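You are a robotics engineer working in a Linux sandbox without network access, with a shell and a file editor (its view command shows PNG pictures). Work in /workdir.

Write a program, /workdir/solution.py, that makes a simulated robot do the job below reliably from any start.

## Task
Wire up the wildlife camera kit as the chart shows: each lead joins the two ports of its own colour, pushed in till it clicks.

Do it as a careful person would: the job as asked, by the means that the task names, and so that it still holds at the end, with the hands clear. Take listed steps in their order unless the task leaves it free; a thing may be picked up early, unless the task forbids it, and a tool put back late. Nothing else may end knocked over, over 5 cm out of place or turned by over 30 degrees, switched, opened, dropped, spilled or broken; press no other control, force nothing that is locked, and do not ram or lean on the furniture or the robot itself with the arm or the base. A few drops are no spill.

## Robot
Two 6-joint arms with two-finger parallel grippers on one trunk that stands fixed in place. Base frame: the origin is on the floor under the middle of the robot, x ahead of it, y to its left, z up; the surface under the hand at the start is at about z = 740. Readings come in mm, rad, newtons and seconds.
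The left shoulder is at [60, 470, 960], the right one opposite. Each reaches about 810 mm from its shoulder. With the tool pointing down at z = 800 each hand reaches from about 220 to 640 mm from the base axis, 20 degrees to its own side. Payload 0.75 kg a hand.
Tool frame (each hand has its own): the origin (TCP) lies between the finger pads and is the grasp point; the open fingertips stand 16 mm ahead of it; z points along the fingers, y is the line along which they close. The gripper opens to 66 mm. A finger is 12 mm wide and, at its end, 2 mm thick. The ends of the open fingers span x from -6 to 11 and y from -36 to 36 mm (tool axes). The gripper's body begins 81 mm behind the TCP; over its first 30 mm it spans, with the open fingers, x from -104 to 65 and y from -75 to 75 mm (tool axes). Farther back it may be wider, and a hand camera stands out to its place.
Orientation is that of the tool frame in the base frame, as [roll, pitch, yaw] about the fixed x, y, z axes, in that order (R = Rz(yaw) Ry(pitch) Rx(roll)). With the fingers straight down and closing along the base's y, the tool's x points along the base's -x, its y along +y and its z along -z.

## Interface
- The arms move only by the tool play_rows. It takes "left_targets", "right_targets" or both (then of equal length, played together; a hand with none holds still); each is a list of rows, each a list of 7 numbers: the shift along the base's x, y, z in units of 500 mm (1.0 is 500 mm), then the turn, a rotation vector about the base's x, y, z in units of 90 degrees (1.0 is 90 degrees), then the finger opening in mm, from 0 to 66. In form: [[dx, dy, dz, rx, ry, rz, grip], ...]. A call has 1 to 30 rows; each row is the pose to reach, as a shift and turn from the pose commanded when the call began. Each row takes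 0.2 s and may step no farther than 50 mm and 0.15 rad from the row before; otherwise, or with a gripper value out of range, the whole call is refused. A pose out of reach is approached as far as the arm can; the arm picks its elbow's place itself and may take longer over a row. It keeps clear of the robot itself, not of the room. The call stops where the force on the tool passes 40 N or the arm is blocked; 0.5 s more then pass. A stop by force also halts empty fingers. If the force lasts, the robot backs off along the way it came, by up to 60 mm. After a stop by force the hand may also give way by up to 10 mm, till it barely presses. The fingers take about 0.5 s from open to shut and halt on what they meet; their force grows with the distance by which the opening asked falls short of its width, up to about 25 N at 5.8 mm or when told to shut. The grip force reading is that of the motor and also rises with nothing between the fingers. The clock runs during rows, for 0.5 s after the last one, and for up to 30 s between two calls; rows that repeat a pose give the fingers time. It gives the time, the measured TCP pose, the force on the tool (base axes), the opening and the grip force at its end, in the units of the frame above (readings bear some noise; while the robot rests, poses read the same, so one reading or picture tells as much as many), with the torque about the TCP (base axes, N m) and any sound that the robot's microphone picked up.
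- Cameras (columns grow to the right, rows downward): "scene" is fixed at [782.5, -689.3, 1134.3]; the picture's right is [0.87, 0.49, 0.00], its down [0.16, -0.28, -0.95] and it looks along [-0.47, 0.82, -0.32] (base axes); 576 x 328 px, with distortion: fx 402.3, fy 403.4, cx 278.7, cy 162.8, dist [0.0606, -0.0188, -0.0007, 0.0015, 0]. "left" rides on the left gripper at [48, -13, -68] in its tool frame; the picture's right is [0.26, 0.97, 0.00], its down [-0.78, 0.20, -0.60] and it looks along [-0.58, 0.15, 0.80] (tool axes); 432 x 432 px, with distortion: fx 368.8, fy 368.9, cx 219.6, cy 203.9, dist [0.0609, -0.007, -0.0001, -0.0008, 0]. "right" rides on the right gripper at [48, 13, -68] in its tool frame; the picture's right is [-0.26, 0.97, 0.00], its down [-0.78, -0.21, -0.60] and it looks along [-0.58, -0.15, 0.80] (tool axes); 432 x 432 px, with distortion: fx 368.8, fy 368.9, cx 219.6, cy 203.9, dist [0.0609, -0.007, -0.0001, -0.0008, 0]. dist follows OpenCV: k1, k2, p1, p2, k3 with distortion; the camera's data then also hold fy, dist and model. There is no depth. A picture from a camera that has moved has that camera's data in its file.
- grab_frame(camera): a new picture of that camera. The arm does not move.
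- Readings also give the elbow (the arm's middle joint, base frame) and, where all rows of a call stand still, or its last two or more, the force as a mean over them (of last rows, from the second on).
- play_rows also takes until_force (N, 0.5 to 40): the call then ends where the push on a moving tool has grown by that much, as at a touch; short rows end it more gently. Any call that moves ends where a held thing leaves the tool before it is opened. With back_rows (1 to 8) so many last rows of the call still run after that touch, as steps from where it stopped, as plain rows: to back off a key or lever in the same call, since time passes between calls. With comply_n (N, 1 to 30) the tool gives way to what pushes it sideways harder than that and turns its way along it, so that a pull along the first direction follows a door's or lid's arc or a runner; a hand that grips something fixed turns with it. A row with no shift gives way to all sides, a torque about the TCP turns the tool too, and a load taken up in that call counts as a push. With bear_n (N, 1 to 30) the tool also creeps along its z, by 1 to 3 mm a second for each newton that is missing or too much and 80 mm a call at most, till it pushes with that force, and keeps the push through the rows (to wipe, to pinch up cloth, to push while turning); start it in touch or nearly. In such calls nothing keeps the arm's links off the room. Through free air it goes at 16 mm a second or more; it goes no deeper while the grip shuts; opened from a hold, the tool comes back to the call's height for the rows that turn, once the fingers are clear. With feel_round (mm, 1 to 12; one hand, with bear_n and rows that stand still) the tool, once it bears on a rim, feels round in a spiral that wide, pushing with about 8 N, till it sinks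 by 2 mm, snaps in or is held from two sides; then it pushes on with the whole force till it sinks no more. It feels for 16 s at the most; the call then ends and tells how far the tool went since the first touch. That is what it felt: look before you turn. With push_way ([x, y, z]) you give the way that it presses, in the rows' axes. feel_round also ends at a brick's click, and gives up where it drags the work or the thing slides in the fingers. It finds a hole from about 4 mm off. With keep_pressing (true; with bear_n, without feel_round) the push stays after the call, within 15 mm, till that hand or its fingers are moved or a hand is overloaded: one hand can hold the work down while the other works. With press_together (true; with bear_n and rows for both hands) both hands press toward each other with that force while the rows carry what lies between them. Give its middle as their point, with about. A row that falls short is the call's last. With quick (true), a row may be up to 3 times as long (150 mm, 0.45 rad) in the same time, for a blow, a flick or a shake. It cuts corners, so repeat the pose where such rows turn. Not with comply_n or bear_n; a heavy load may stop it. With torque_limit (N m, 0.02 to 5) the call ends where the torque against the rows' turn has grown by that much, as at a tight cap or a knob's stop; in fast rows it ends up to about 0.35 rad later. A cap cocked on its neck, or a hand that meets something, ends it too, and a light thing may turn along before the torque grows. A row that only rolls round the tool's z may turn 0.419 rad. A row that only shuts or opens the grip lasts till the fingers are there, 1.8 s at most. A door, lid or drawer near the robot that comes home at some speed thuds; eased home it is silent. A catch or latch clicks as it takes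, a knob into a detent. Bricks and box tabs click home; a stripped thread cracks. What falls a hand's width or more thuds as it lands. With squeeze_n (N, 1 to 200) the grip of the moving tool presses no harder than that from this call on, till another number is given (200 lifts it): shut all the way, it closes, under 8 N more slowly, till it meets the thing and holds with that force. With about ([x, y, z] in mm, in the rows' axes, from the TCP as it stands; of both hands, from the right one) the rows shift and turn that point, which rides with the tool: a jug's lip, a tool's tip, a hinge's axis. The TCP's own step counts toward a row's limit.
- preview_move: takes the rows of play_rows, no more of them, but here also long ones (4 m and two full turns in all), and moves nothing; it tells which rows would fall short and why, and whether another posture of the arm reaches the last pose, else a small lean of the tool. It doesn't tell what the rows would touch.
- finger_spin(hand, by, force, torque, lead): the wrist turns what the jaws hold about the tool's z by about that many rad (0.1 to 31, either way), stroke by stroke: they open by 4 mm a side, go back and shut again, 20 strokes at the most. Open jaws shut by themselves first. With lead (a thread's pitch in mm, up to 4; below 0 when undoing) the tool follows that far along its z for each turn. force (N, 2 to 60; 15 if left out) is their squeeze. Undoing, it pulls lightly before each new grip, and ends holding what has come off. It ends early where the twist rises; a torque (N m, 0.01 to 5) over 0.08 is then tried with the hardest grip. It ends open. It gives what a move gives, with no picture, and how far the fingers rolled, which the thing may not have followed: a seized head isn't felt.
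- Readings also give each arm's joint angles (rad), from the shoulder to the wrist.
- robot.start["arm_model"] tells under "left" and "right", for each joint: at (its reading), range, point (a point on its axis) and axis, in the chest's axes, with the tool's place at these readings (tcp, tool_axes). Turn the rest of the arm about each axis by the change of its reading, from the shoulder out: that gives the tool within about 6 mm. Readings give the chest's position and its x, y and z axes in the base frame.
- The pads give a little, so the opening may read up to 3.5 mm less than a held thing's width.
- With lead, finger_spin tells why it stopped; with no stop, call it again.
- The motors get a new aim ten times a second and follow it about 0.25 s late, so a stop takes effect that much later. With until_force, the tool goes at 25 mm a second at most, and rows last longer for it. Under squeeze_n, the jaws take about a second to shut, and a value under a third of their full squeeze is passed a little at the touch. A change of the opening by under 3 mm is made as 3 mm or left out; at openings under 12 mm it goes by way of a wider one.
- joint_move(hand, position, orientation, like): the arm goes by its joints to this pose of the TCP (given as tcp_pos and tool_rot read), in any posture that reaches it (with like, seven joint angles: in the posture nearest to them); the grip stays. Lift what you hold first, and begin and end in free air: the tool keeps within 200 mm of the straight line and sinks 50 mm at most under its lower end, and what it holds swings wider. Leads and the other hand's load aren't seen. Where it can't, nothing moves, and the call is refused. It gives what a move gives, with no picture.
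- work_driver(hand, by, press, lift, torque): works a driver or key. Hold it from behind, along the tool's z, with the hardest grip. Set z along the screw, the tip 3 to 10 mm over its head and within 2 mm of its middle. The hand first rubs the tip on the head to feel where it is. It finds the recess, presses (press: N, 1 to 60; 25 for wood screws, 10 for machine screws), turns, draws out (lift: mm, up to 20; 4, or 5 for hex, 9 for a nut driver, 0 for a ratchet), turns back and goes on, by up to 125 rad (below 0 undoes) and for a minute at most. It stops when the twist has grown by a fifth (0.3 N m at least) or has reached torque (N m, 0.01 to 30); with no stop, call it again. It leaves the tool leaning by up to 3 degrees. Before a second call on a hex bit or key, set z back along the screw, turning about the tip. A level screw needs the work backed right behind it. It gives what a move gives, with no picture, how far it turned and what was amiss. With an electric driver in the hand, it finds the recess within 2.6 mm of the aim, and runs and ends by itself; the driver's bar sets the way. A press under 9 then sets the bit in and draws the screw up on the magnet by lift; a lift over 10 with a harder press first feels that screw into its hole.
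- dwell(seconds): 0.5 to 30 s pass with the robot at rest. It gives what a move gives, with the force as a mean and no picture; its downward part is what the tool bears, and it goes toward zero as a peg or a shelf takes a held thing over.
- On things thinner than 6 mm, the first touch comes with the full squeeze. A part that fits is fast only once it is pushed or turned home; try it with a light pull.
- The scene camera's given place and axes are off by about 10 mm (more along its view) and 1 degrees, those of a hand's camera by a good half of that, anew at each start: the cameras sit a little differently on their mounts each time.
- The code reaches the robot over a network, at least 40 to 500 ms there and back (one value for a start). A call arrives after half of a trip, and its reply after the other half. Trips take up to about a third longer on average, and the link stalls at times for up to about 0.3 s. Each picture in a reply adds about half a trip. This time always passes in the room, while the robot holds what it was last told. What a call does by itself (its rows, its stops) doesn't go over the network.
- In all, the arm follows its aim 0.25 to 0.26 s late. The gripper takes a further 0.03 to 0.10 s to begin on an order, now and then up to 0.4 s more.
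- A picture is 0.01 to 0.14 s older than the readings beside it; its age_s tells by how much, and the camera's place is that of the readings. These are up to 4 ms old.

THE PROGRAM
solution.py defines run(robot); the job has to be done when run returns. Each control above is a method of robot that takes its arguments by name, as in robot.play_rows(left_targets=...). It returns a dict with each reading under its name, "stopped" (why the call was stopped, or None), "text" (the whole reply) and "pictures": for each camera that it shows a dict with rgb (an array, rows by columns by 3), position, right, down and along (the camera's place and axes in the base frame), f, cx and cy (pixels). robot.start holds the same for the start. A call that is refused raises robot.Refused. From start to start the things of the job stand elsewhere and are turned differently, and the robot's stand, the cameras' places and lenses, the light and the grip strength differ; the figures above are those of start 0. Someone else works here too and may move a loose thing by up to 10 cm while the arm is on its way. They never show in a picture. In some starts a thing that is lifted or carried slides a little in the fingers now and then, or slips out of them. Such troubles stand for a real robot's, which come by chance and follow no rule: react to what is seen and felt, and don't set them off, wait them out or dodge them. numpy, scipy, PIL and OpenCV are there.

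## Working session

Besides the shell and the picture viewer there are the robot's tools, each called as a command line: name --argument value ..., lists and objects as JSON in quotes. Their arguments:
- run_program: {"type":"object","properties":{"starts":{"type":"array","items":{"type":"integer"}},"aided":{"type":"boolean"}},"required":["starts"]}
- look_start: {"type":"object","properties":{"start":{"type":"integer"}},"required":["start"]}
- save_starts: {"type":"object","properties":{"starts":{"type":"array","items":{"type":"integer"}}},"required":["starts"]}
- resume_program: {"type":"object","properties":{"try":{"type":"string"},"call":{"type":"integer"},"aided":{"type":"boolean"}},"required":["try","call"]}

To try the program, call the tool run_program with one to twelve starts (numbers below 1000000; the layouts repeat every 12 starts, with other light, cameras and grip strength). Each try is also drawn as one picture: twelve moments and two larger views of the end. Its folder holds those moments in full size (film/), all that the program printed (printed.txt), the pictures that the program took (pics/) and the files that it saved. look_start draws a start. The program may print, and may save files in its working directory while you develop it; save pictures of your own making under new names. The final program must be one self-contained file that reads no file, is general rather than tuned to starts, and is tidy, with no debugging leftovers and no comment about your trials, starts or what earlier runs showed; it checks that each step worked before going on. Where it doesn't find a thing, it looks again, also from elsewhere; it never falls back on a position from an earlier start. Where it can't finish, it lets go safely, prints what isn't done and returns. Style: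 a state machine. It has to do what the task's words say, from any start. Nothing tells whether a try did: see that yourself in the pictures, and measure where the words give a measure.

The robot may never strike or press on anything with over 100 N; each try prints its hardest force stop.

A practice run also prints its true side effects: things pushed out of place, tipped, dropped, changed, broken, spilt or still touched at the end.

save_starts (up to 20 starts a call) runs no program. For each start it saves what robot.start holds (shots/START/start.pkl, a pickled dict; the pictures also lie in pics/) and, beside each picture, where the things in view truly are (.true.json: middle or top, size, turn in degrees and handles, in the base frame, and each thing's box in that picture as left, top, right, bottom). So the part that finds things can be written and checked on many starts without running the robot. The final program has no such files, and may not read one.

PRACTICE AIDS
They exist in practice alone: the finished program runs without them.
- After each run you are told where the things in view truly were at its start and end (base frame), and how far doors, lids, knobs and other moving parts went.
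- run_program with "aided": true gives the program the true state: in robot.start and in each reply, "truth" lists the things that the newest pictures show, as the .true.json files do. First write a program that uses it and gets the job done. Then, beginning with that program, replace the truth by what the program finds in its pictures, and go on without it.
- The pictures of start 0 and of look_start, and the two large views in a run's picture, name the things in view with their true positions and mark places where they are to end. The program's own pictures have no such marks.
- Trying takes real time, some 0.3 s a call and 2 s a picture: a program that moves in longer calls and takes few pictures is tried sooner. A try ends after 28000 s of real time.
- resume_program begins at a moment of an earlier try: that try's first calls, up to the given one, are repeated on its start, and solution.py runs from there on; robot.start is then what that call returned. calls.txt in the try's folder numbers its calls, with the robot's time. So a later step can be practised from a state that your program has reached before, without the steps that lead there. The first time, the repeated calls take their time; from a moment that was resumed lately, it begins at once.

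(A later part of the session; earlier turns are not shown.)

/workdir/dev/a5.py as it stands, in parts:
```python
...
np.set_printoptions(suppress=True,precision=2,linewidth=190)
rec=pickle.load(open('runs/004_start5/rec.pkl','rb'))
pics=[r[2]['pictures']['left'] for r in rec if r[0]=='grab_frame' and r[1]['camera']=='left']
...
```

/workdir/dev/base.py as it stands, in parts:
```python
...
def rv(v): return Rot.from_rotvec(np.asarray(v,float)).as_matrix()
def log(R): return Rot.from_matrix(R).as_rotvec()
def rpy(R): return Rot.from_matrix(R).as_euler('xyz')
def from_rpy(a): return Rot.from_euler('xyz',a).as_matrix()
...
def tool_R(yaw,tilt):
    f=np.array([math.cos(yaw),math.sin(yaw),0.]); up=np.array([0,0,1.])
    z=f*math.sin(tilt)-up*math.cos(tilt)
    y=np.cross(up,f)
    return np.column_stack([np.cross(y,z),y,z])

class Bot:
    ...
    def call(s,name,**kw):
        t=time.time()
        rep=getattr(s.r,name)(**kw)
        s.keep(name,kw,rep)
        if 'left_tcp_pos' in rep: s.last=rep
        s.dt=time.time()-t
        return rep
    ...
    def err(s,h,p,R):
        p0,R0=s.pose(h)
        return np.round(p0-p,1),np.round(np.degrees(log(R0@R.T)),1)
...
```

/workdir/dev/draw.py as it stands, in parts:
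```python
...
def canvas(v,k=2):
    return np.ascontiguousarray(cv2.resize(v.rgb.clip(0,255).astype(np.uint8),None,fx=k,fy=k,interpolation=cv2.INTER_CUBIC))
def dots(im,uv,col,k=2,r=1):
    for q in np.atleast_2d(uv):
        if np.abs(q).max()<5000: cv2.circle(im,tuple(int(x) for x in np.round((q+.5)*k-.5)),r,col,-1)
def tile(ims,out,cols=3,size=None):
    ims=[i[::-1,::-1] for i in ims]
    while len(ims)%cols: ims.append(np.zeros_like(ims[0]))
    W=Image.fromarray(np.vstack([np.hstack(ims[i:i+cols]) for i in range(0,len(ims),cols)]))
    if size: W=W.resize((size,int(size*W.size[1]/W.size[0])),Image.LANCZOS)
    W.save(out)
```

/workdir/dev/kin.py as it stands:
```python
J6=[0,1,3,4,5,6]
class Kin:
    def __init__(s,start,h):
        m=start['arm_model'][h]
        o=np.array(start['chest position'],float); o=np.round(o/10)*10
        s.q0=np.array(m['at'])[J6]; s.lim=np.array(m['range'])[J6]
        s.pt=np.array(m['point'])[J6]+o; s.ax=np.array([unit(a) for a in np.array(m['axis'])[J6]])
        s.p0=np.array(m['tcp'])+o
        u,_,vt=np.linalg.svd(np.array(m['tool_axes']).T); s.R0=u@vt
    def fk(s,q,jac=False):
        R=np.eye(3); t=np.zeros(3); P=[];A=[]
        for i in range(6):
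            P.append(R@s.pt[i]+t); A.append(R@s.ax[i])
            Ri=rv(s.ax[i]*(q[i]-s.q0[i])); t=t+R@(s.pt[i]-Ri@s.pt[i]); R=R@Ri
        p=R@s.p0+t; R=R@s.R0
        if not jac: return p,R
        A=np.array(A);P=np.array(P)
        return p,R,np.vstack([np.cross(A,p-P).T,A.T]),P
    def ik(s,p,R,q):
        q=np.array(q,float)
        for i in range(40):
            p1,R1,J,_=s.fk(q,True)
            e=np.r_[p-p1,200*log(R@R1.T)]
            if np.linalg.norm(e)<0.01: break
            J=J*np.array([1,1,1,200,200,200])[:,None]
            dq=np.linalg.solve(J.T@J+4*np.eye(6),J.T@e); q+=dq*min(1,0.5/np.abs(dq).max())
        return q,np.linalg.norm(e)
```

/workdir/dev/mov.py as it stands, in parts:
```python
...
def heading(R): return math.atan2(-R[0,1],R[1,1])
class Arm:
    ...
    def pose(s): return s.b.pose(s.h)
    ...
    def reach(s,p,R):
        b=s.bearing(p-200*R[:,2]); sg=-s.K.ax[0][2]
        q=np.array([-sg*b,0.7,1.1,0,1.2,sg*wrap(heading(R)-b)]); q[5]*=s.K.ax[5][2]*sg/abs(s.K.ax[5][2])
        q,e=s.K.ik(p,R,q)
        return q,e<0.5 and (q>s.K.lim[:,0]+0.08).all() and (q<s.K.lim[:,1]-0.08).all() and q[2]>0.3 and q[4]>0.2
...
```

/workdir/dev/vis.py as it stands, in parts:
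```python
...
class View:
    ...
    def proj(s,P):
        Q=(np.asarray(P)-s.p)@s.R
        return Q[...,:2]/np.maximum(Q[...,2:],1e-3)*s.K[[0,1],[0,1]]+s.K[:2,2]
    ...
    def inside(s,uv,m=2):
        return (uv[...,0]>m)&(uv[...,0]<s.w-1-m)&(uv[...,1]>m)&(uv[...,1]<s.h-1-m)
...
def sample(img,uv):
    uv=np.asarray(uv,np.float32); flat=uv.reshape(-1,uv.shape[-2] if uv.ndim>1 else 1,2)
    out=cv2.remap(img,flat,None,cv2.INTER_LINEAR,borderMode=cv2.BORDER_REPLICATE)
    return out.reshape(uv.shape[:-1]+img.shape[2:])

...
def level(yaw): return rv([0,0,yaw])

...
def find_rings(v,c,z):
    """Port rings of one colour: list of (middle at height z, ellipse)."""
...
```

```bash
cd /workdir; cat > dev/a7.py <<'EOF'
for f in('base','vis','kin','mov','draw'): exec(open(f'dev/{f}.py').read())
from scipy.optimize import least_squares
from scipy.sparse import lil_matrix
np.set_printoptions(suppress=True,precision=2,linewidth=190)
for run in('006_start0','006_start3','006_start18'):
    PL,V,st,ty=pickle.load(open(f'dev/obs_{run}.pkl','rb'))
    ports=[]
    for v in V:
        for o in v['obs']:
            if o[0]=='ring':
                k=[i for i,P in enumerate(ports) if P[0]==o[1] and np.linalg.norm(np.mean(P[1],0)-o[2])<50]
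                if k: ports[k[0]][1].append(o[2])
                else: ports.append((o[1],[o[2]]))
    ports=[(c,np.median(P,0)) for c,P in ports if len(P)>2]
    nP,nL,nV=len(ports),len(PL),len(V); O=[]
    for iv,v in enumerate(V):
        for o in v['obs']:
            if o[0]=='ring':
                k=[i for i,P in enumerate(ports) if P[0]==o[1] and np.linalg.norm(P[1]-o[2])<50]
                if k: O.append((iv,k[0],o[4],o[5],o[6],0.15))
            else:
                Rl=level(heading(o[3])).T@o[3]; O.append((iv,nP+o[1],o[4],o[5],o[6],0.4))
    iv=np.concatenate([[o[0]]*len(o[2]) for o in O]); io=np.concatenate([[o[1]]*len(o[2]) for o in O]); sg=np.concatenate([[o[5]]*len(o[2]) for o in O])
    X,N,E=[np.concatenate([o[k] for o in O]) for k in(2,3,4)]
    obj0=np.array([[*p,ty] for c,p in ports]+[[*P[1],P[2]] for P in PL]); p0=np.array([v['p'] for v in V]); R0=np.array([v['R'] for v in V]); K=V[0]['K']
    so=np.array([[50,50,50,1]]*nP+[[.4,.4,.2 if P[3]==90 else 1,.006] for P in PL]).ravel(); sv=np.tile([20,20,20,.08,.08,.08],nV)
    no=len(so); isring=io<nP
    def res(x):
        ob=obj0+x[:no].reshape(-1,4); d=x[no:-2].reshape(-1,6); R=rv(d[:,3:])@R0; p=p0+d[:,:3]
        Xs=X*np.where(isring,1+x[-2]*.01,1)[:,None]
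        c,s=np.cos(ob[io,3]),np.sin(ob[io,3]); W=ob[io,:3]+np.c_[c*Xs[:,0]-s*Xs[:,1],s*Xs[:,0]+c*Xs[:,1],Xs[:,2]]
        Q=np.einsum('ni,nij->nj',W-p[iv],R[iv]); uv=Q[:,:2]/Q[:,2:]*K[[0,1],[0,1]]+K[:2,2]
        return np.r_[(((uv-E)*N).sum(1)+np.where(isring,x[-1],0))/sg,x[:no]/so,x[no:-2]/sv]
    S=lil_matrix((len(X)+no+6*nV,no+6*nV+2),dtype=int); r=np.arange(len(X))
    for k in range(4): S[r,io*4+k]=1
    for k in range(6): S[r,no+iv*6+k]=1
    S[r,-1]=1;S[r,-2]=1
    S[len(X)+np.arange(no+6*nV),np.arange(no+6*nV)]=1
    from scipy.optimize._numdiff import approx_derivative,group_columns
    S=S.tocsr(); G=group_columns(S); x=np.zeros(no+6*nV+2)
    for it in range(12):
        f=res(x); J=approx_derivative(res,x,method='2-point',abs_step=1e-6,sparsity=(S,G),f0=f).toarray()
        w=np.ones(len(f)); 
        if it>3: w[:len(X)]=1/(1+(f[:len(X)]/2)**2)
        H=J.T@(J*w[:,None]); x-=np.linalg.solve(H,J.T@(w*f))
    C=np.linalg.inv(H); f=res(x)[:len(X)]*sg
    print(run,'ty',np.degrees(ty),'rms ring',f[isring].std(),'plug',f[~isring].std(),'ring scale%, bias',x[-2:])
    ob=obj0+x[:no].reshape(-1,4)
    for i in np.argsort((ob[:nP,:3]@level(ty))[:,1]): print('  ',ports[i][0],ob[i,:3],np.degrees(ob[i,3]).round(1),(ob[i,:3]-PL[0][1])@level(ty))
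    d=x[no:-2].reshape(-1,6)
    for i,v in enumerate(V):
        v['pt']=p0[i]+d[i,:3]; v['Rt']=rv(d[i,3:])@R0[i]; v['C']=C[no+6*i:no+6*i+6,no+6*i:no+6*i+6]
    for h in('left','right'):
        m=np.array([v['h']==h for v in V]); print(h,'mean',d[m,:3].mean(0),np.degrees(d[m,3:].mean(0)),'sd',d[m,:3].std(0),np.degrees(d[m,3:].std(0)))
    pickle.dump((PL,V,st,ty,[(ports[i][0],ob[i]) for i in range(nP)]),open(f'dev/ba_{run}.pkl','wb'))
EOF
time python3 dev/a7.py
```

```text
006_start0 ty 46.075129710597004 rms ring 0.11114536431387198 plug 0.35287675118877365 ring scale%, bias [1.54 0.28]
   green [ 665.96 -127.5   776.64] 44.8 [ 200.46 -418.64   29.24]
   blue [576.75 -36.94 776.34] 44.6 [ 203.8  -291.57   28.94]
   green [497.21  43.47 776.09] 45.1 [ 206.55 -178.5    28.69]
   blue [463.85  76.94 776.27] 44.7 [ 207.51 -131.25   28.87]
   red [430.79 110.14 776.26] 44.8 [208.48 -84.42  28.86]
   yellow [397.41 143.46 776.39] 45.1 [209.33 -37.25  28.99]
   red [321.16 220.23 776.48] 45.0 [211.72  70.92  29.08]
   yellow [229.74 315.44 773.3 ] 45.4 [216.88 202.81  25.9 ]
left mean [ 0.55  3.31 -6.93] [ 0.4  -0.14 -2.01] sd [2.64 1.36 1.06] [0.32 0.22 0.09]
right mean [-19.02   6.63  -8.92] [ 1.44 -1.1  -2.62] sd [3.32 5.85 1.75] [0.47 0.34 0.27]
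006_start3 ty -47.302878945987004 rms ring 0.08852179412291966 plug 0.35704297195779156 ring scale%, bias [1.9  0.21]
   blue [ 316.58 -223.46  776.47] -45.6 [ 195.88 -324.78   29.07]
   green [ 397.03 -143.44  776.12] -45.0 [ 191.63 -211.39   28.72]
   blue [ 430.43 -109.94  776.2 ] -45.1 [ 189.65 -164.13   28.8 ]
   red [463.58 -76.73 776.19] -45.0 [ 187.73 -117.24   28.79]
   yellow [496.99 -43.33 776.17] -45.0 [185.84 -70.04  28.77]
   red [573.57  33.29 776.15] -44.8 [181.45  38.21  28.75]
   yellow [665.15 124.09 775.53] -44.8 [176.82 167.09  28.13]
left mean [11.38 -4.39 -3.77] [-1.84  0.78  1.08] sd [2.35 3.92 2.14] [0.6  0.35 0.5 ]
right mean [-9.59  7.5   0.9 ] [ 1.06 -2.17 -0.22] sd [2.96 2.68 6.67] [0.96 0.8  0.4 ]
006_start18 ty -0.6510603802294862 rms ring 0.10402074911653528 plug 0.291192919187356 ring scale%, bias [0.66 0.33]
   green [ 480.12 -260.21  778.54] -1.3 [211.56 -40.81  31.14]
   blue [ 482.23 -133.65  776.89] -0.5 [212.23  85.77  29.49]
   green [483.4  -19.9  775.94] -0.1 [212.11 199.52  28.54]
   blue [483.31  27.44 776.08] -0.2 [211.49 246.86  28.68]
   red [483.27  74.29 776.08] -0.2 [210.92 293.71  28.68]
   yellow [483.23 121.45 776.12] -0.2 [210.34 340.86  28.72]
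   red [483.07 229.44 776.23] -0.1 [208.95 448.85  28.83]
left mean [-0.76  8.44 11.73] [0.66 3.08 0.23] sd [2.21 3.61 3.83] [0.56 0.52 0.89]
right mean [ 0.07  0.14 -0.02] [-1.48  0.33  0.98] sd [2.49 4.32 1.9 ] [0.83 0.36 0.57]
real	0m4.395s
user	0m7.577s
sys	0m0.255s
```

```bash
cd /workdir
cat > dev/a8.py <<'EOF'
for f in('base','vis','kin','mov','draw'): exec(open(f'dev/{f}.py').read())
np.set_printoptions(suppress=True,precision=1,linewidth=190)
def grav(K,q):
    p,R,J,P=K.fk(q,True); A=J[3:].T
    M=[(0.8,(P[1]+P[2])/2+0.2*(P[2]-P[1]),1),(0.7,(P[2]+P[4])/2,2),(0.1,P[4],3),(0.85,P[4]+105*R[:,2]-8*R[:,0],5)]
    return np.array([sum(np.cross(c-P[j],[0,0,-9.81*m/1000])@A[j] for m,c,k in M if k>=j) for j in range(6)])
for run in('006_start0','006_start3','006_start18'):
    PL,V,st,ty,ports=pickle.load(open(f'dev/ba_{run}.pkl','rb'))
    for h in('left','right'):
        K=Kin(st,h); rows=[]; qp=None
        for v in V:
            if v['h']!=h: continue
            q=np.array(v['rep'][h+'_joint angles'])[J6]; p,R,J,P=K.fk(q,True); A=J[3:].T
            Jc=np.vstack([np.cross(A,v['p']-P).T,A.T]); d=np.r_[v['pt']-v['p'],log(v['Rt']@v['R'].T)]
            M=np.zeros((6,6)); M[:3,:3]=R; M[3:,3:]=R
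            W=np.linalg.cholesky(np.linalg.inv(v['C']+np.diag([.5]*3+[.002]*3)**2)).T
            F=np.r_[np.array(v['rep'][h+'_contact_force'])/1000,v['rep'][h+'_wrist_torque']]
            rows.append((Jc,M,d,W,grav(K,q),q,np.zeros(6) if qp is None else np.sign(q-qp),J.T@F)); qp=q
        print(run,h,'grav range',np.min([r[4] for r in rows],0),np.max([r[4] for r in rows],0))
        for name,feat in(('off',lambda r:[]),('+grav',lambda r:[(j,r[4][j]) for j in(1,2,3,4)]),('+grav+sign',lambda r:[(j,r[4][j]) for j in(1,2,3,4)]+[(j,np.tanh(r[4][j]/.05)) for j in(3,4,5)]),
             ('+grav+sign+dir',lambda r:[(j,r[4][j]) for j in(1,2,3,4)]+[(j,np.tanh(r[4][j]/.05)) for j in(3,4,5)]+[(j,r[6][j]) for j in range(6)]),
             ('+grav+sign+q',lambda r:[(j,r[4][j]) for j in(1,2,3,4)]+[(j,np.tanh(r[4][j]/.05)) for j in(3,4,5)]+[(j,r[5][j]-K.q0[j]) for j in range(6)])):
            B=[np.column_stack([r[0],r[1]]+[r[0][:,j]*x for j,x in feat(r)]) for r in rows]; n=B[0].shape[1]
            sig=np.r_[[.03]*6,[5]*3,[.01]*3,[.03]*(n-12)]
            A=np.vstack([r[3]@b for r,b in zip(rows,B)]+[np.diag(1/sig)]); y=np.concatenate([r[3]@r[2] for r in rows]+[np.zeros(n)])
            x=np.linalg.lstsq(A,y,rcond=None)[0]; e=np.array([r[2]-b@x for r,b in zip(rows,B)])
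            print('  %-15s chi %.2f'%(name,np.std(A@x-y)),np.median(np.abs(e[:,:3]),0)*1.5,np.round(np.degrees(np.median(np.abs(e[:,3:]),0)*150)).astype(int),'off',x[:6]*1e3,'mnt',x[6:9],x[9:12]*1e3,x[12:]*1e3)
EOF
python3 dev/a8.py
```

```text
006_start0 left grav range [ 0.   7.2  3.5 -0.3 -0.2 -0. ] [ 0.  10.   3.9  0.4  0.1  0. ]
  off             chi 0.80 [0.6 0.8 0.6] [15 11  7] off [  2.4  -3.1   3.1  -7.3   3.7 -28.2] mnt [-4.  -0.3  7.3] [-3.   2.2  3.5] []
  +grav           chi 0.75 [0.5 0.7 0.5] [15 11  8] off [  3.1 -10.9  47.1  -7.9   5.  -27.5] mnt [-4.3 -0.2  7.2] [-2.6  2.8  3.3] [  1.  -12.2  -0.8   6.7]
  +grav+sign      chi 0.74 [0.5 0.7 0.5] [15 10  9] off [  3.1 -10.9  46.8  -7.9   5.  -27.5] mnt [-4.3 -0.2  7.2] [-2.6  2.8  3.3] [  1.  -12.2   0.7   1.9  -0.3   0.4   3.4]
  +grav+sign+dir  chi 0.72 [0.4 0.7 0.5] [15 11  9] off [  3.1 -10.3  46.7  -7.8   5.7 -27.6] mnt [-4.3 -0.2  7.4] [-2.5  2.6  3.3] [  0.9 -12.3   0.3  -0.2  -0.2   0.6   2.3   0.2   0.5   0.7   0.2   0.1   0.4]
  +grav+sign+q    chi 0.64 [0.4 0.8 0.3] [16 12  9] off [  1.6  -3.5   0.2  -7.5  10.6 -28. ] mnt [-4.5  0.1  8.3] [-1.9  2.   3.1] [-0.6  0.4  3.4  5.6 -0.3 -0.   3.2  5.4 20.5 16.2  2.6 10.3  0.3]
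006_start0 right grav range [ 0.   6.5  3.5 -0.2 -0.  -0. ] [0.  9.9 4.  0.2 0.4 0. ]
  off             chi 2.02 [2.2 2.5 1.6] [30 24 10] off [ 11.1 -18.5  21.4   0.7 -34.9  54.9] mnt [10.7 11.5 10. ] [12.4 -0.5  0.6] []
  +grav           chi 1.94 [2.2 2.7 1.3] [30 23 11] off [ 10.9 -38.1  41.5   0.1 -32.3  54.6] mnt [10.8 11.7 11.6] [11.8 -0.3  1. ] [ 2.  -5.5  8.1  4.8]
  +grav+sign      chi 1.90 [2.1 2.8 1.3] [32 22 16] off [ 11.  -39.6  46.6   0.6 -34.1  54.3] mnt [11.  11.6 11.8] [12.2  1.2  1.2] [  2.1  -6.9  44.8   3.1  -5.3   1.7 -24. ]
  +grav+sign+dir  chi 1.71 [2.  2.4 1.3] [32 26 19] off [ 10.6 -42.8  44.5  -0.  -31.9  53.5] mnt [10.4 11.7 13.2] [11.6  0.3  1.5] [  2.1  -5.8  41.8   6.4  -4.1   1.3 -20.    2.3   0.5   0.4   1.   -0.4   2. ]
  +grav+sign+q    chi 1.20 [0.7 1.9 1.3] [28 22 22] off [ 12.  -32.2  18.8  -1.1 -30.2  55.9] mnt [ 8.5 11.6 13.9] [10.7  0.2  4.1] [ -0.4   3.5  30.9 -16.   -1.6  -0.1   8.3  24.2  19.9   8.5  12.9  -3.5   3.4]
006_start3 left grav range [ 0.   6.3  3.6 -0.3  0.  -0. ] [0.  9.8 3.9 0.3 0.4 0. ]
  off             chi 1.38 [1.6 1.5 1.1] [18 12  7] off [-18.    1.5  -6.   43.1   3.5 -11.8] mnt [-9.1  3.5  6.9] [ -8.  -15.7   1.3] []
  +grav           chi 1.33 [1.7 1.5 0.8] [19 14  8] off [-18.  -11.4  42.7  43.1   5.1 -11.7] mnt [-8.8  3.6  7.8] [ -7.9 -14.6   1.3] [  1.4 -13.2  -3.1   0.3]
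  +grav+sign      chi 1.30 [1.5 1.4 0.8] [17 13  9] off [-18.  -13.4  51.2  43.   -2.7 -11.7] mnt [-8.5  3.5  8. ] [ -7.9 -13.2   1.4] [  1.6 -15.7   7.5  -4.   -2.7   8.8  -1.3]
  +grav+sign+dir  chi 1.12 [1.  1.  0.8] [19 16 10] off [-18.  -13.   48.1  43.4  -3.8 -11.9] mnt [-8.8  3.8  8. ] [ -8.4 -13.7   1.4] [  1.5 -14.4   3.3  -2.5  -1.4   9.2  -2.5   1.8   0.   -0.1   0.5   0.5   1. ]
  +grav+sign+q    chi 0.79 [0.8 0.5 0.7] [15 14 12] off [-16.1 -29.6  -1.6  44.1  11.2  -6.7] mnt [-10.2   4.3  12.1] [ -9.1 -12.4   0.5] [  2.   -0.3 -15.3 -19.7  -2.2   2.2  14.1  21.6  15.9  17.3  -8.7   0.2   5.7]
006_start3 right grav range [ 0.   6.4  3.4 -0.1 -0.3 -0. ] [ 0.  10.   3.9  0.4  0.1  0. ]
  off             chi 5.51 [2.  2.3 2.3] [56 38 25] off [ 12.5  -9.2  37.9  -6.7 -65.7  12.5] mnt [ 5.1 -2.7 -7.4] [ -2.5 -10.7   5.7] []
  +grav           chi 5.05 [2.2 2.  1.6] [74 37 13] off [   8.6    5.5 -133.3   -2.3  -51.3    8.3] mnt [ 6.5 -3.1 -2.3] [ -2.1 -17.5   5. ] [-2.  43.3 28.  39.1]
  +grav+sign      chi 4.91 [2.1 2.7 1.4] [54 41 12] off [   7.9   10.6 -116.7   -0.8  -49.3    6.3] mnt [ 6.8 -3.2 -3. ] [ -5.  -17.7   5.1] [ -2.4  38.5  29.6  89.1  -1.2 -10.7 -23.5]
  +grav+sign+dir  chi 4.56 [2.4 2.3 2.4] [59 45 17] off [   7.7   24.2 -104.2   -4.8  -53.     7.4] mnt [ 7.5 -3.1 -2.8] [ -2.6 -14.6   4.6] [ -4.4  37.1  41.4  63.   -2.5  -5.6 -14.7  -0.7  -0.8  -8.8  -0.   -2.8  -1.6]
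  +grav+sign+q    chi 4.74 [2.  2.5 1.7] [65 48 12] off [  8.9 -73.9 -12.7   0.3 -46.1   6.5] mnt [ 6.2 -3.1 -1.3] [ -6.  -18.6   4.4] [ 10.2   8.6  19.7  64.7  -1.2  -9.9 -18.4   1.3 -51.   -3.5 -11.2 -21.3   2.1]
006_start18 left grav range [ 0.   5.4  3.  -0.1 -0.3 -0. ] [ 0.  10.2  4.   0.3  0.3  0. ]
  off             chi 1.75 [2.5 1.6 1.1] [23 25 25] off [-27.8  -1.7  -3.9  45.3  34.2 -29.9] mnt [ 7.8 -0.2 -9. ] [-6.   3.6  4.2] []
  +grav           chi 1.64 [2.5 1.6 1.1] [18 31 26] off [-29.    9.   -2.8  44.8  36.7 -31.6] mnt [ 8.4 -0.1 -9.6] [-4.9  2.6  4.2] [ -0.8  -1.2  13.1 -17.3]
  +grav+sign      chi 1.62 [2.4 1.6 1.1] [19 29 23] off [-28.9   9.3  -3.   44.6  36.6 -31.6] mnt [ 8.3 -0.1 -9.7] [-4.8  2.7  4.2] [ -0.9  -1.1  10.1 -20.5   0.6   0.6  37.3]
  +grav+sign+dir  chi 1.48 [1.8 1.7 1.1] [18 28 20] off [-29.8  10.2  -4.5  44.4  37.7 -32.6] mnt [ 8.6  0.  -9.6] [-5.2  2.5  3.8] [ -0.8  -1.4  12.6 -22.6   0.6   0.9  22.9   1.7   0.4   0.7   1.   -0.3   0.1]
  +grav+sign+q    chi 1.22 [1.3 1.5 0.8] [24 26 10] off [-42.    4.9 -33.   46.9  47.8 -34.3] mnt [ 7.9 -0.  -5.8] [-6.2  2.3  3.1] [ -1.8   6.3 -13.9  -6.9   1.   -0.4  14.6  27.   22.2  16.2  -7.    8.5   3.7]
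006_start18 right grav range [ 0.   4.9  2.9 -0.1 -0.1 -0. ] [0.  9.9 4.  0.3 0.2 0. ]
  off             chi 2.09 [1.6 3.9 1.8] [42 36 20] off [ -5.1  -1.8  -0.1  -4.4  19.1 -21.6] mnt [2.3 6.1 0.9] [17.5 -4.5 -0.2] []
  +grav           chi 1.92 [1.  3.8 1.1] [34 54 22] off [ -6.9  22.4   5.4  -1.2  20.4 -22.9] mnt [ 3.3  5.  -1.4] [16.7 -7.  -1.1] [ -1.7  -4.  -14.4 -10.1]
  +grav+sign      chi 1.91 [1.  3.8 1.1] [34 54 20] off [ -7.   22.5   5.2  -0.9  20.4 -23.1] mnt [ 3.3  5.  -1.4] [16.8 -7.2 -1.1] [ -1.7  -3.9 -18.6 -12.7   0.8   0.3 -19.9]
  +grav+sign+dir  chi 1.84 [1.  3.6 1.2] [38 50 16] off [ -7.6  22.7   7.6  -1.3  20.  -23.7] mnt [ 3.4  5.  -1.6] [16.5 -7.6 -1.2] [ -1.7  -4.6 -12.8 -16.5   0.6   1.  -10.5   0.6  -0.1   0.2   1.8   0.9   1.3]
  +grav+sign+q    chi 1.48 [1.2 1.9 1. ] [26 32 25] off [ -5.4  12.   -3.6  -3.8  40.1 -24.3] mnt [2.1 7.4 3.1] [12.3 -8.5 -1.9] [ -2.4  -1.6  62.4 -33.2  -0.8   4.8 -47.5  24.   24.5  15.5  60.2  19.5   7.3]
```

```bash
cd /workdir; cat > dev/a9.py <<'EOF'
for f in('base','vis','kin','mov','draw'): exec(open(f'dev/{f}.py').read())
np.set_printoptions(suppress=True,precision=1,linewidth=190)
ims=[]
for run in('006_start0','006_start3','006_start18'):
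    rec=pickle.load(open(f'runs/{run}/rec.pkl','rb'))
    for h in('left','right'):
        P=[r['pictures'][h] for n,kw,r in rec if n=='grab_frame' and kw['camera']==h][::4]
        L=np.percentile([View(p).rgb.max(2) for p in P],80,axis=0)
        v=View(P[0]); v.rgb=np.dstack([L]*3); im=canvas(v)
        r0=[r for n,kw,r in rec if n=='start'][0]; v=View(r0['pictures'][h]); p=np.array(r0[h+'_tcp_pos']); R=from_rpy(r0[h+'_tool_rot'])
        dots(im,v.proj(p+np.array([[x,y,16] for x in(-6,11) for y in(-35,-33,33,35)]+[[0,0,0]])@R.T),(255,0,255),r=3)
        ims.append(im)
tile(ims,'pics/s.png',3,1800)
EOF
python3 dev/a9.py
```

```text
(no output)
```

View /workdir/pics/s.png

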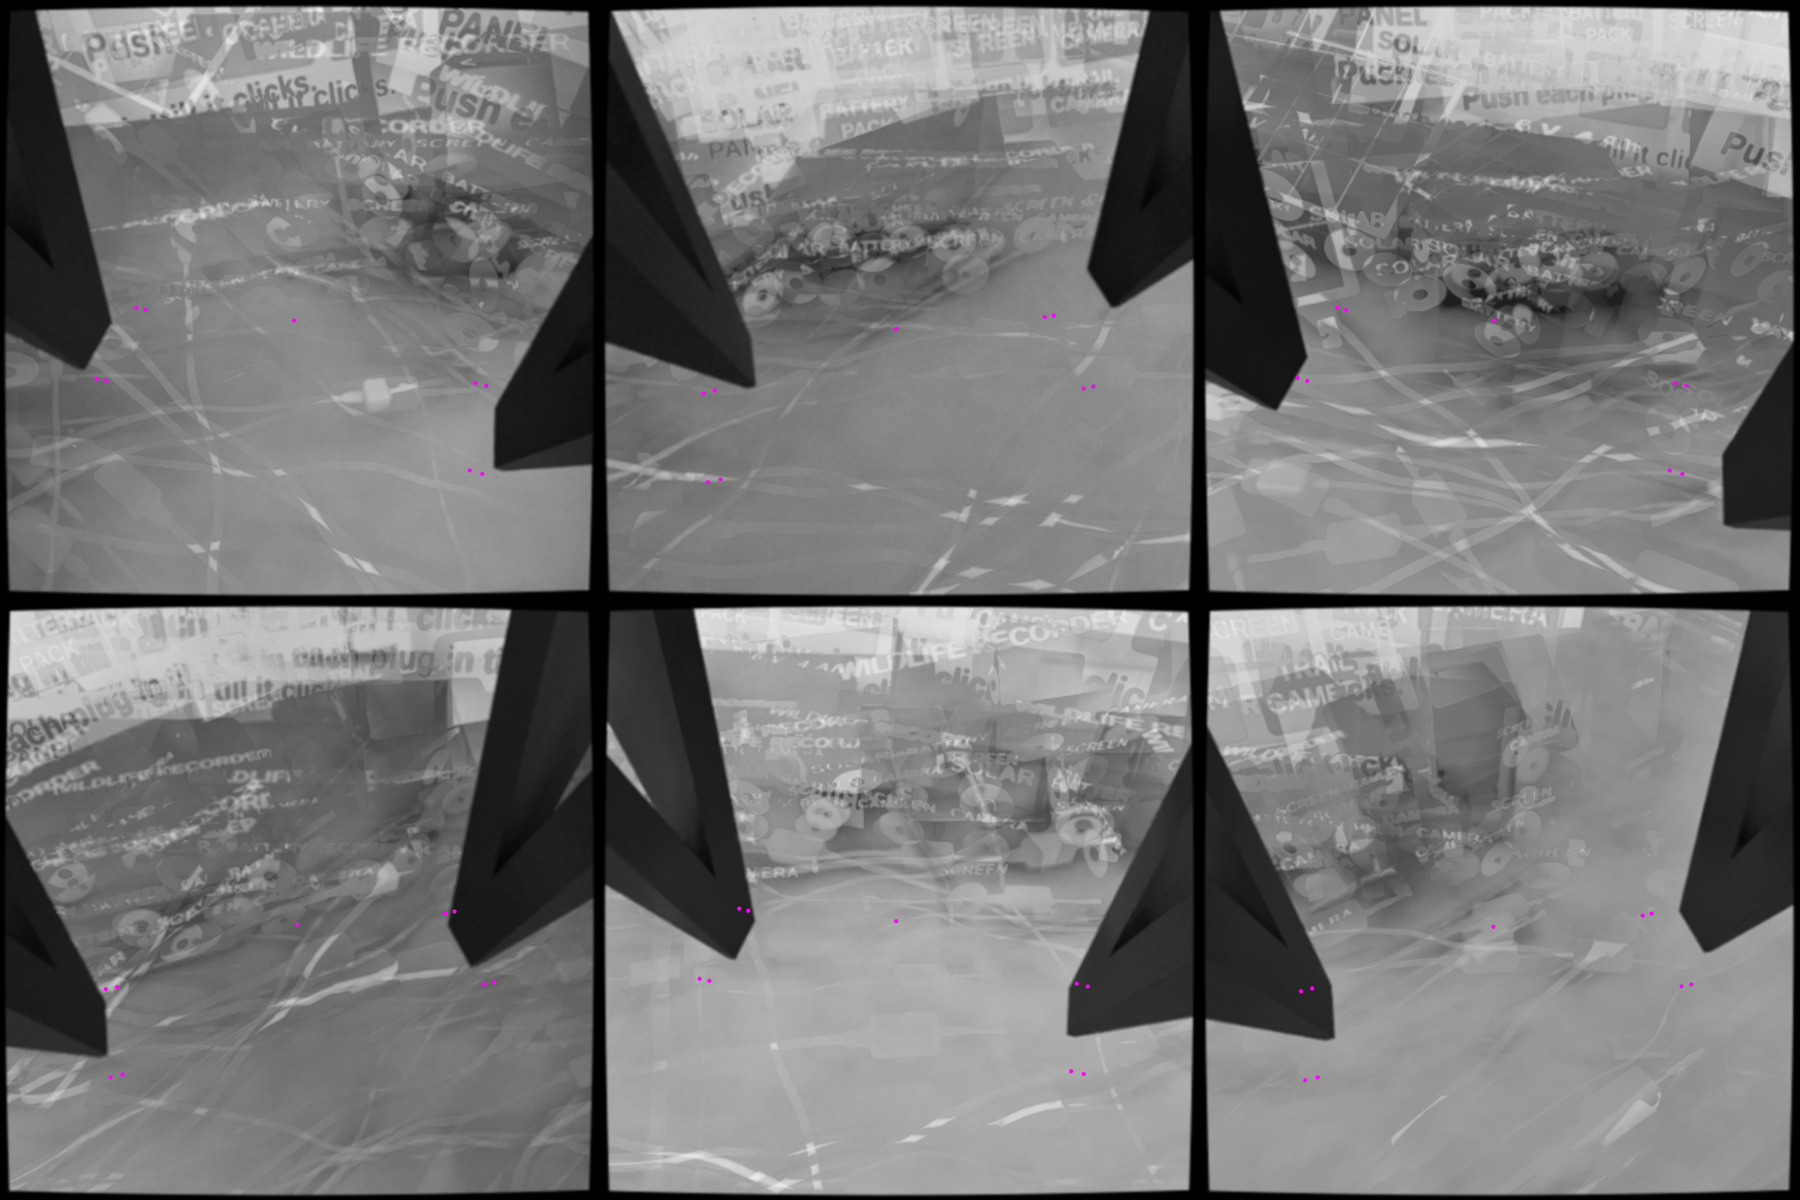

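```bash
cd /workdir; cat > dev/a10.py <<'EOF'
for f in('base','vis','kin','mov','draw'): exec(open(f'dev/{f}.py').read())
from scipy.optimize import least_squares
np.set_printoptions(suppress=True,precision=2,linewidth=190)
def model(g,w):
    x0,x1,th,fs,rs,ry=g; X=[];D=[];I=[]
    for sg in(-1,1):
        for a,d,L,inn in(([x0,w/2,16],[fs,0,-1],30,[1,.3,0]),([x0+1,w/2,16],[1,0,0],x1-x0-2,[0,.5,-1]),([x1,w/2+th,16],[rs,ry,-1],16,[-1,-.3,0])):
            for t in np.linspace(1 if d[2] else 0,L,8):
                X.append((np.array(a)+t*np.array(d))*[1,sg,1]); D.append(np.array(d)*[1,sg,1]); I.append(np.array(inn)*[1,sg,1])
    return np.array(X),np.array(D,float),np.array(I,float)
def edges(L,uv,n,r):
    t=np.arange(-r-3,r+3.01,.5); prof=sample(L,uv[:,None]+t[None,:,None]*n[:,None])
    rise=(prof[:,8:-4]-prof[:,4:-8])*(prof[:,12:]>1.5*prof[:,:-12]); k=rise.argmax(1); i=np.arange(len(uv))
    win=prof[i[:,None],k[:,None]+np.arange(13)]; lo,hi=win[:,:3].mean(1),win[:,-3:].mean(1)
    at=t[6:-6][k]-2.75+.5*np.clip((hi[:,None]-win[:,1:-1])/np.maximum(hi-lo,1)[:,None],0,1).sum(1)
    return uv+at[:,None]*n,rise[i,k]>10
S=[]
def nominal(r0,h):
    v=View(r0['pictures'][h]); p=np.array(r0[h+'_tcp_pos']); R=from_rpy(r0[h+'_tool_rot']); return v,R.T@(v.p-p),R.T@v.R
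for run in('006_start0','006_start3','006_start18','004_start5'):
    rec=pickle.load(open(f'runs/{run}/rec.pkl','rb'))
    for h in('left','right')[:1 if '004' in run else 2]:
        P=[r['pictures'][h] for n,kw,r in rec if n=='grab_frame' and kw['camera']==h]
        L=[(66,np.percentile([View(p).rgb.max(2) for p in (P[::4] if len(P)>20 else P[:7])],80,axis=0).astype(np.float32))]
        if '004' in run: L+=[(w,View(P[8+i]).rgb.max(2)) for i,w in enumerate((50,30))]
        S.append((run,h,*nominal(rec[0][2],h),L))
g0=np.array([-6,6,2,-.15,.5,.3]); x=np.r_[g0,np.zeros(6*len(S))]
def cam(i,x):
    v=S[i][2]; d=x[6+6*i:12+6*i]; v.p=S[i][3]+d[:3]; v.R=rv(d[3:])@S[i][4]; return v
def normals(v,X,D,I):
    uv=v.proj(X); d=v.proj(X+.1*D)-uv; n=np.c_[d[:,1],-d[:,0]]; n/=np.linalg.norm(n,axis=1)[:,None]
    return uv,n*-np.sign(((v.proj(X+.1*I)-uv)*n).sum(1))[:,None]
G=np.array([[a,b,c] for a in range(-18,19,2) for b in range(-18,19,2) for c in range(-18,19,2)],float)
for i,s in enumerate(S):
    v=cam(i,x); X,D,I=model(g0,66); uv,n=normals(v,X,D,I); U=v.proj(X[None]-G[:,None]); L=np.log(s[5][0][1]+10)
    sc=((sample(L,U+5*n)-sample(L,U-5*n))*v.inside(U,12)).mean(1); x[6+6*i:9+6*i]=G[sc.argmax()]
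for r in(12,8,5,3,3):
    O=[]
    for i,s in enumerate(S):
        for w,L in s[5]:
            v=cam(i,x); uv,n=normals(v,*model(x[:6],w)); e,ok=edges(L,uv,n,r); ok&=v.inside(uv,14); O.append((i,w,n,e,ok))
    def res(x):
        out=[(x[:6]-g0)/[.05,2,2,1,1,1],(x[6:].reshape(-1,6)/[8,8,8,.009,.009,.009]).ravel()]
        for i,w,n,e,ok in O: out.append((((cam(i,x).proj(model(x[:6],w)[0])-e)*n).sum(1)/.3)[ok])
        return np.concatenate(out)
    x=least_squares(res,x,loss='soft_l1',f_scale=2).x; print(x[:6],np.median(np.abs(res(x)[48:]))*.3*1.5)
ims=[]
for i,s in enumerate(S):
    print(s[0],s[1],s[3],x[6+6*i:9+6*i],x[9+6*i:12+6*i]*1000)
    for w,L in s[5]:
        v=cam(i,x); v.rgb=np.dstack([L]*3); im=canvas(v); dots(im,v.proj(model(x[:6],w)[0]),(255,0,255),r=3); ims.append(im)
tile(ims[3:],'pics/s.png',3,1200)
EOF
python3 dev/a10.py
```

```text
[-6.    3.81  1.05 -0.19  0.18  0.45] 0.40540702672764756
[-6.    4.22  1.12 -0.17  0.25  0.26] 0.2470795820281717
[-6.    4.22  1.13 -0.17  0.25  0.28] 0.23673927937172534
[-6.    4.21  1.12 -0.17  0.25  0.28] 0.23364660041579227
[-6.    4.21  1.11 -0.17  0.25  0.28] 0.2185867879214656
006_start0 left [ 47.49 -12.56 -67.17] [-8.92  3.75  9.75] [ 26.22 -13.63  16.3 ]
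006_start0 right [ 46.37  12.51 -68.05] [3.83 2.5  5.32] [-51.13  16.81 -34.9 ]
006_start3 left [ 47.53 -12.62 -67.39] [-14.57   5.13  13.18] [  6.86 -47.13   4.78]
006_start3 right [ 46.87  12.94 -68.07] [-3.14 -4.31  1.61] [-22.34  -5.43 -10.6 ]
006_start18 left [ 47.51 -12.42 -67.72] [ 0.58  3.37 -6.16] [22.35 14.7  23.51]
006_start18 right [ 46.5   12.1  -67.83] [-2.27  0.3   4.53] [-34.41  -9.9  -24.3 ]
004_start5 left [ 47.35 -12.5  -67.16] [-5.38  1.8  -7.22] [38.31  9.58  9.53]
```

```bash
cd /workdir; python3 - <<'EOF'
s=open('dev/a10.py').read()
s=s.replace("x0,x1,th,fs,rs,ry=g;","x0,x1,th,fs,rs,ry,fy,y0,tz,ty=g; w=w+2*y0;").replace("[fs,0,-1]","[fs,fy,-1]").replace("([x0+1,w/2,16],[1,0,0],x1-x0-2,[0,.5,-1])","([x0+1,w/2+ty,16+tz],[1,ty,tz],8,[0,.5,-1])").replace("1 if d[2] else 0","1 if d[2]==-1 else 0")
s=s.replace("g0=np.array([-6,6,2,-.15,.5,.3])","g0=np.array([-6,5,1.5,-.17,.25,.28,0,0,0,0])").replace("[.05,2,2,1,1,1]","[.05,2,2,1,1,1,.3,2,.1,.1]")
s=s.replace("x[6+6*i:12+6*i]","x[10+6*i:16+6*i]").replace("x[6+6*i:9+6*i]","x[10+6*i:13+6*i]").replace("x[9+6*i:12+6*i]","x[13+6*i:16+6*i]").replace("x[:6]","x[:10]").replace("x[6:]","x[10:]").replace("[48:]","[52:]")
open('dev/a10.py','w').write(s)
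EOF
python3 dev/a10.py
```

```text
[-6.    4.07  1.88 -0.34  0.21  0.4   0.09  0.01  0.02 -0.  ] 0.14927902659813413
[-6.    3.86  2.02 -0.36  0.2   0.43  0.1  -0.12  0.03  0.02] 0.10212068973891732
[-6.    3.9   1.97 -0.36  0.2   0.44  0.1  -0.11  0.03  0.02] 0.1017168718329508
[-6.    3.89  1.98 -0.36  0.2   0.43  0.1  -0.12  0.03  0.02] 0.10247888267337962
[-6.    3.89  2.   -0.36  0.2   0.43  0.1  -0.11  0.03  0.02] 0.10208480594351671
006_start0 left [ 47.49 -12.56 -67.17] [-10.49   0.81   9.96] [-2.38  2.86  4.12]
006_start0 right [ 46.37  12.51 -68.05] [3.34 9.11 8.16] [ 5.74  6.93 -2.24]
006_start3 left [ 47.53 -12.62 -67.39] [-17.27   3.33  12.57] [-12.25 -12.3   -0.76]
006_start3 right [ 46.87  12.94 -68.07] [-3.66 -1.38  2.32] [ 3.51 -3.96  0.69]
006_start18 left [ 47.51 -12.42 -67.72] [ 0.99 -0.39 -4.83] [-8.01  4.82  8.74]
006_start18 right [ 46.5   12.1  -67.83] [-3.17  4.85  5.88] [ 6.8  -7.13 -5.04]
004_start5 left [ 47.35 -12.5  -67.16] [-5.53 -2.17 -6.13] [ 2.81  5.74 -3.39]
```

View /workdir/pics/s.png

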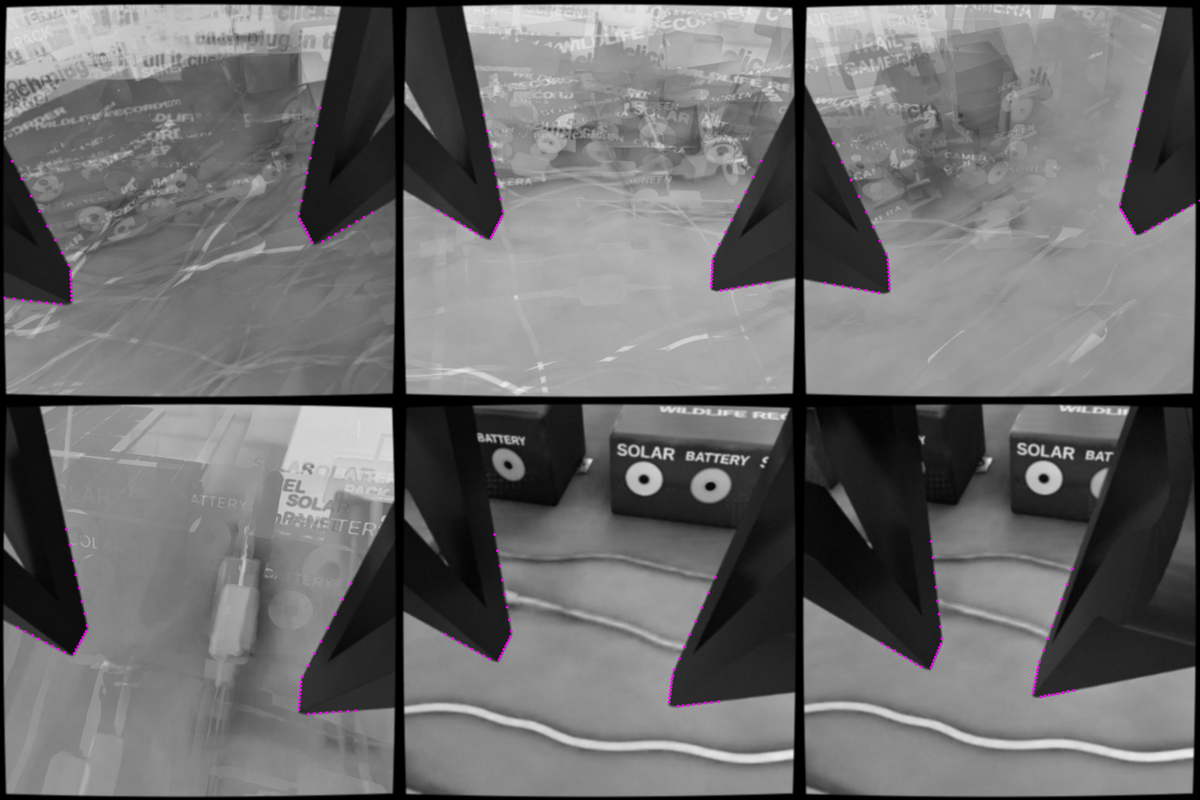

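```bash
cd /workdir
cat > dev/exp4.py <<'EOF'
def run(robot):
    b=Bot(robot); np.set_printoptions(suppress=True,precision=1)
    A={h:Arm(b,h) for h in('left','right')}
    park={'left':np.array([260,450,1060.]),'right':np.array([260,-450,1060.])}
    rng=np.random.default_rng(2); out=[]
    for h,a in A.items():
        R=tool_R(0,0); q=a.reach(park[h],R)[0]
        rep=b.call('joint_move',hand=h,position=park[h].tolist(),orientation=rpy(R).tolist(),like=np.insert(q,2,0).tolist())
        print(rep['text'][:100].replace('\n',' '),b.err(h,park[h],R)); a.cmd=(park[h],R); a.qc=q
    def goq(a,q,tag,**kw):
        n=int(np.abs(q-a.qc).max()/.05)+2
        if n>22: goq(a,(q+a.qc)/2,'mid'); return goq(a,q,tag)
        P=[a.K.fk(a.qc+(q-a.qc)*t) for t in np.arange(1,n+1)/n]; p0,R0=a.cmd
        rep=b.call('play_rows',**{a.h+'_targets':[[float(x) for x in (*((p-p0)/500),*(log(R@R0.T)/(np.pi/2)),a.grip)] for p,R in P]},**kw)
        out.append((a.h,tag,q.copy(),q-a.qc,a.q(),a.pose(),rep[a.h+'_contact_force'],rep[a.h+'_wrist_torque'])); a.cmd=P[-1]; a.qc=q
        if rep['stopped']: print(rep['stopped'])
    for h,a in A.items():
        sg=1 if h=='left' else -1; qp=a.qc.copy(); n=0
        while n<10:
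            p=np.array([rng.uniform(290,400),sg*rng.uniform(-80,350),rng.uniform(880,930)]); R=tool_R(rng.uniform(-1.2,1.2),rng.uniform(0,.5))
            q,ok=a.reach(p,R)
            if not ok or q[2]<.55: continue
            n+=1; dq=np.array([20,-45,30,20,20,20])*1e-3*rng.choice([-1,1],6)
            goq(a,q+dq,'far'); goq(a,q,'a'); goq(a,q-dq,'far'); goq(a,q,'b')
        a.grip=0
        for p,R in(([350,sg*420,775.],tool_R(0,.5)),([350,sg*420,775.],tool_R(sg*1.3,.6))):
            p=np.array(p); goq(a,a.reach(p+[0,0,100],R)[0],'far')
            for k in range(14):
                goq(a,a.reach(p-[0,0,6*k],R)[0],'press'); F=b.last[h+'_contact_force']
                print(h,k,a.pose()[0],F,b.last[h+'_wrist_torque'],(a.qc-a.q())*1e3)
                if F[2]>22: break
            goq(a,a.reach(p+[0,0,100],R)[0],'far')
        goq(a,qp,'park'); print(b.err(h,park[h],tool_R(0,0)))
    pickle.dump((robot.start['arm_model'],out),open('out.pkl','wb'))
EOF
cat dev/base.py dev/vis.py dev/kin.py dev/mov.py dev/exp4.py > solution.py
```

```text
(no output)
```

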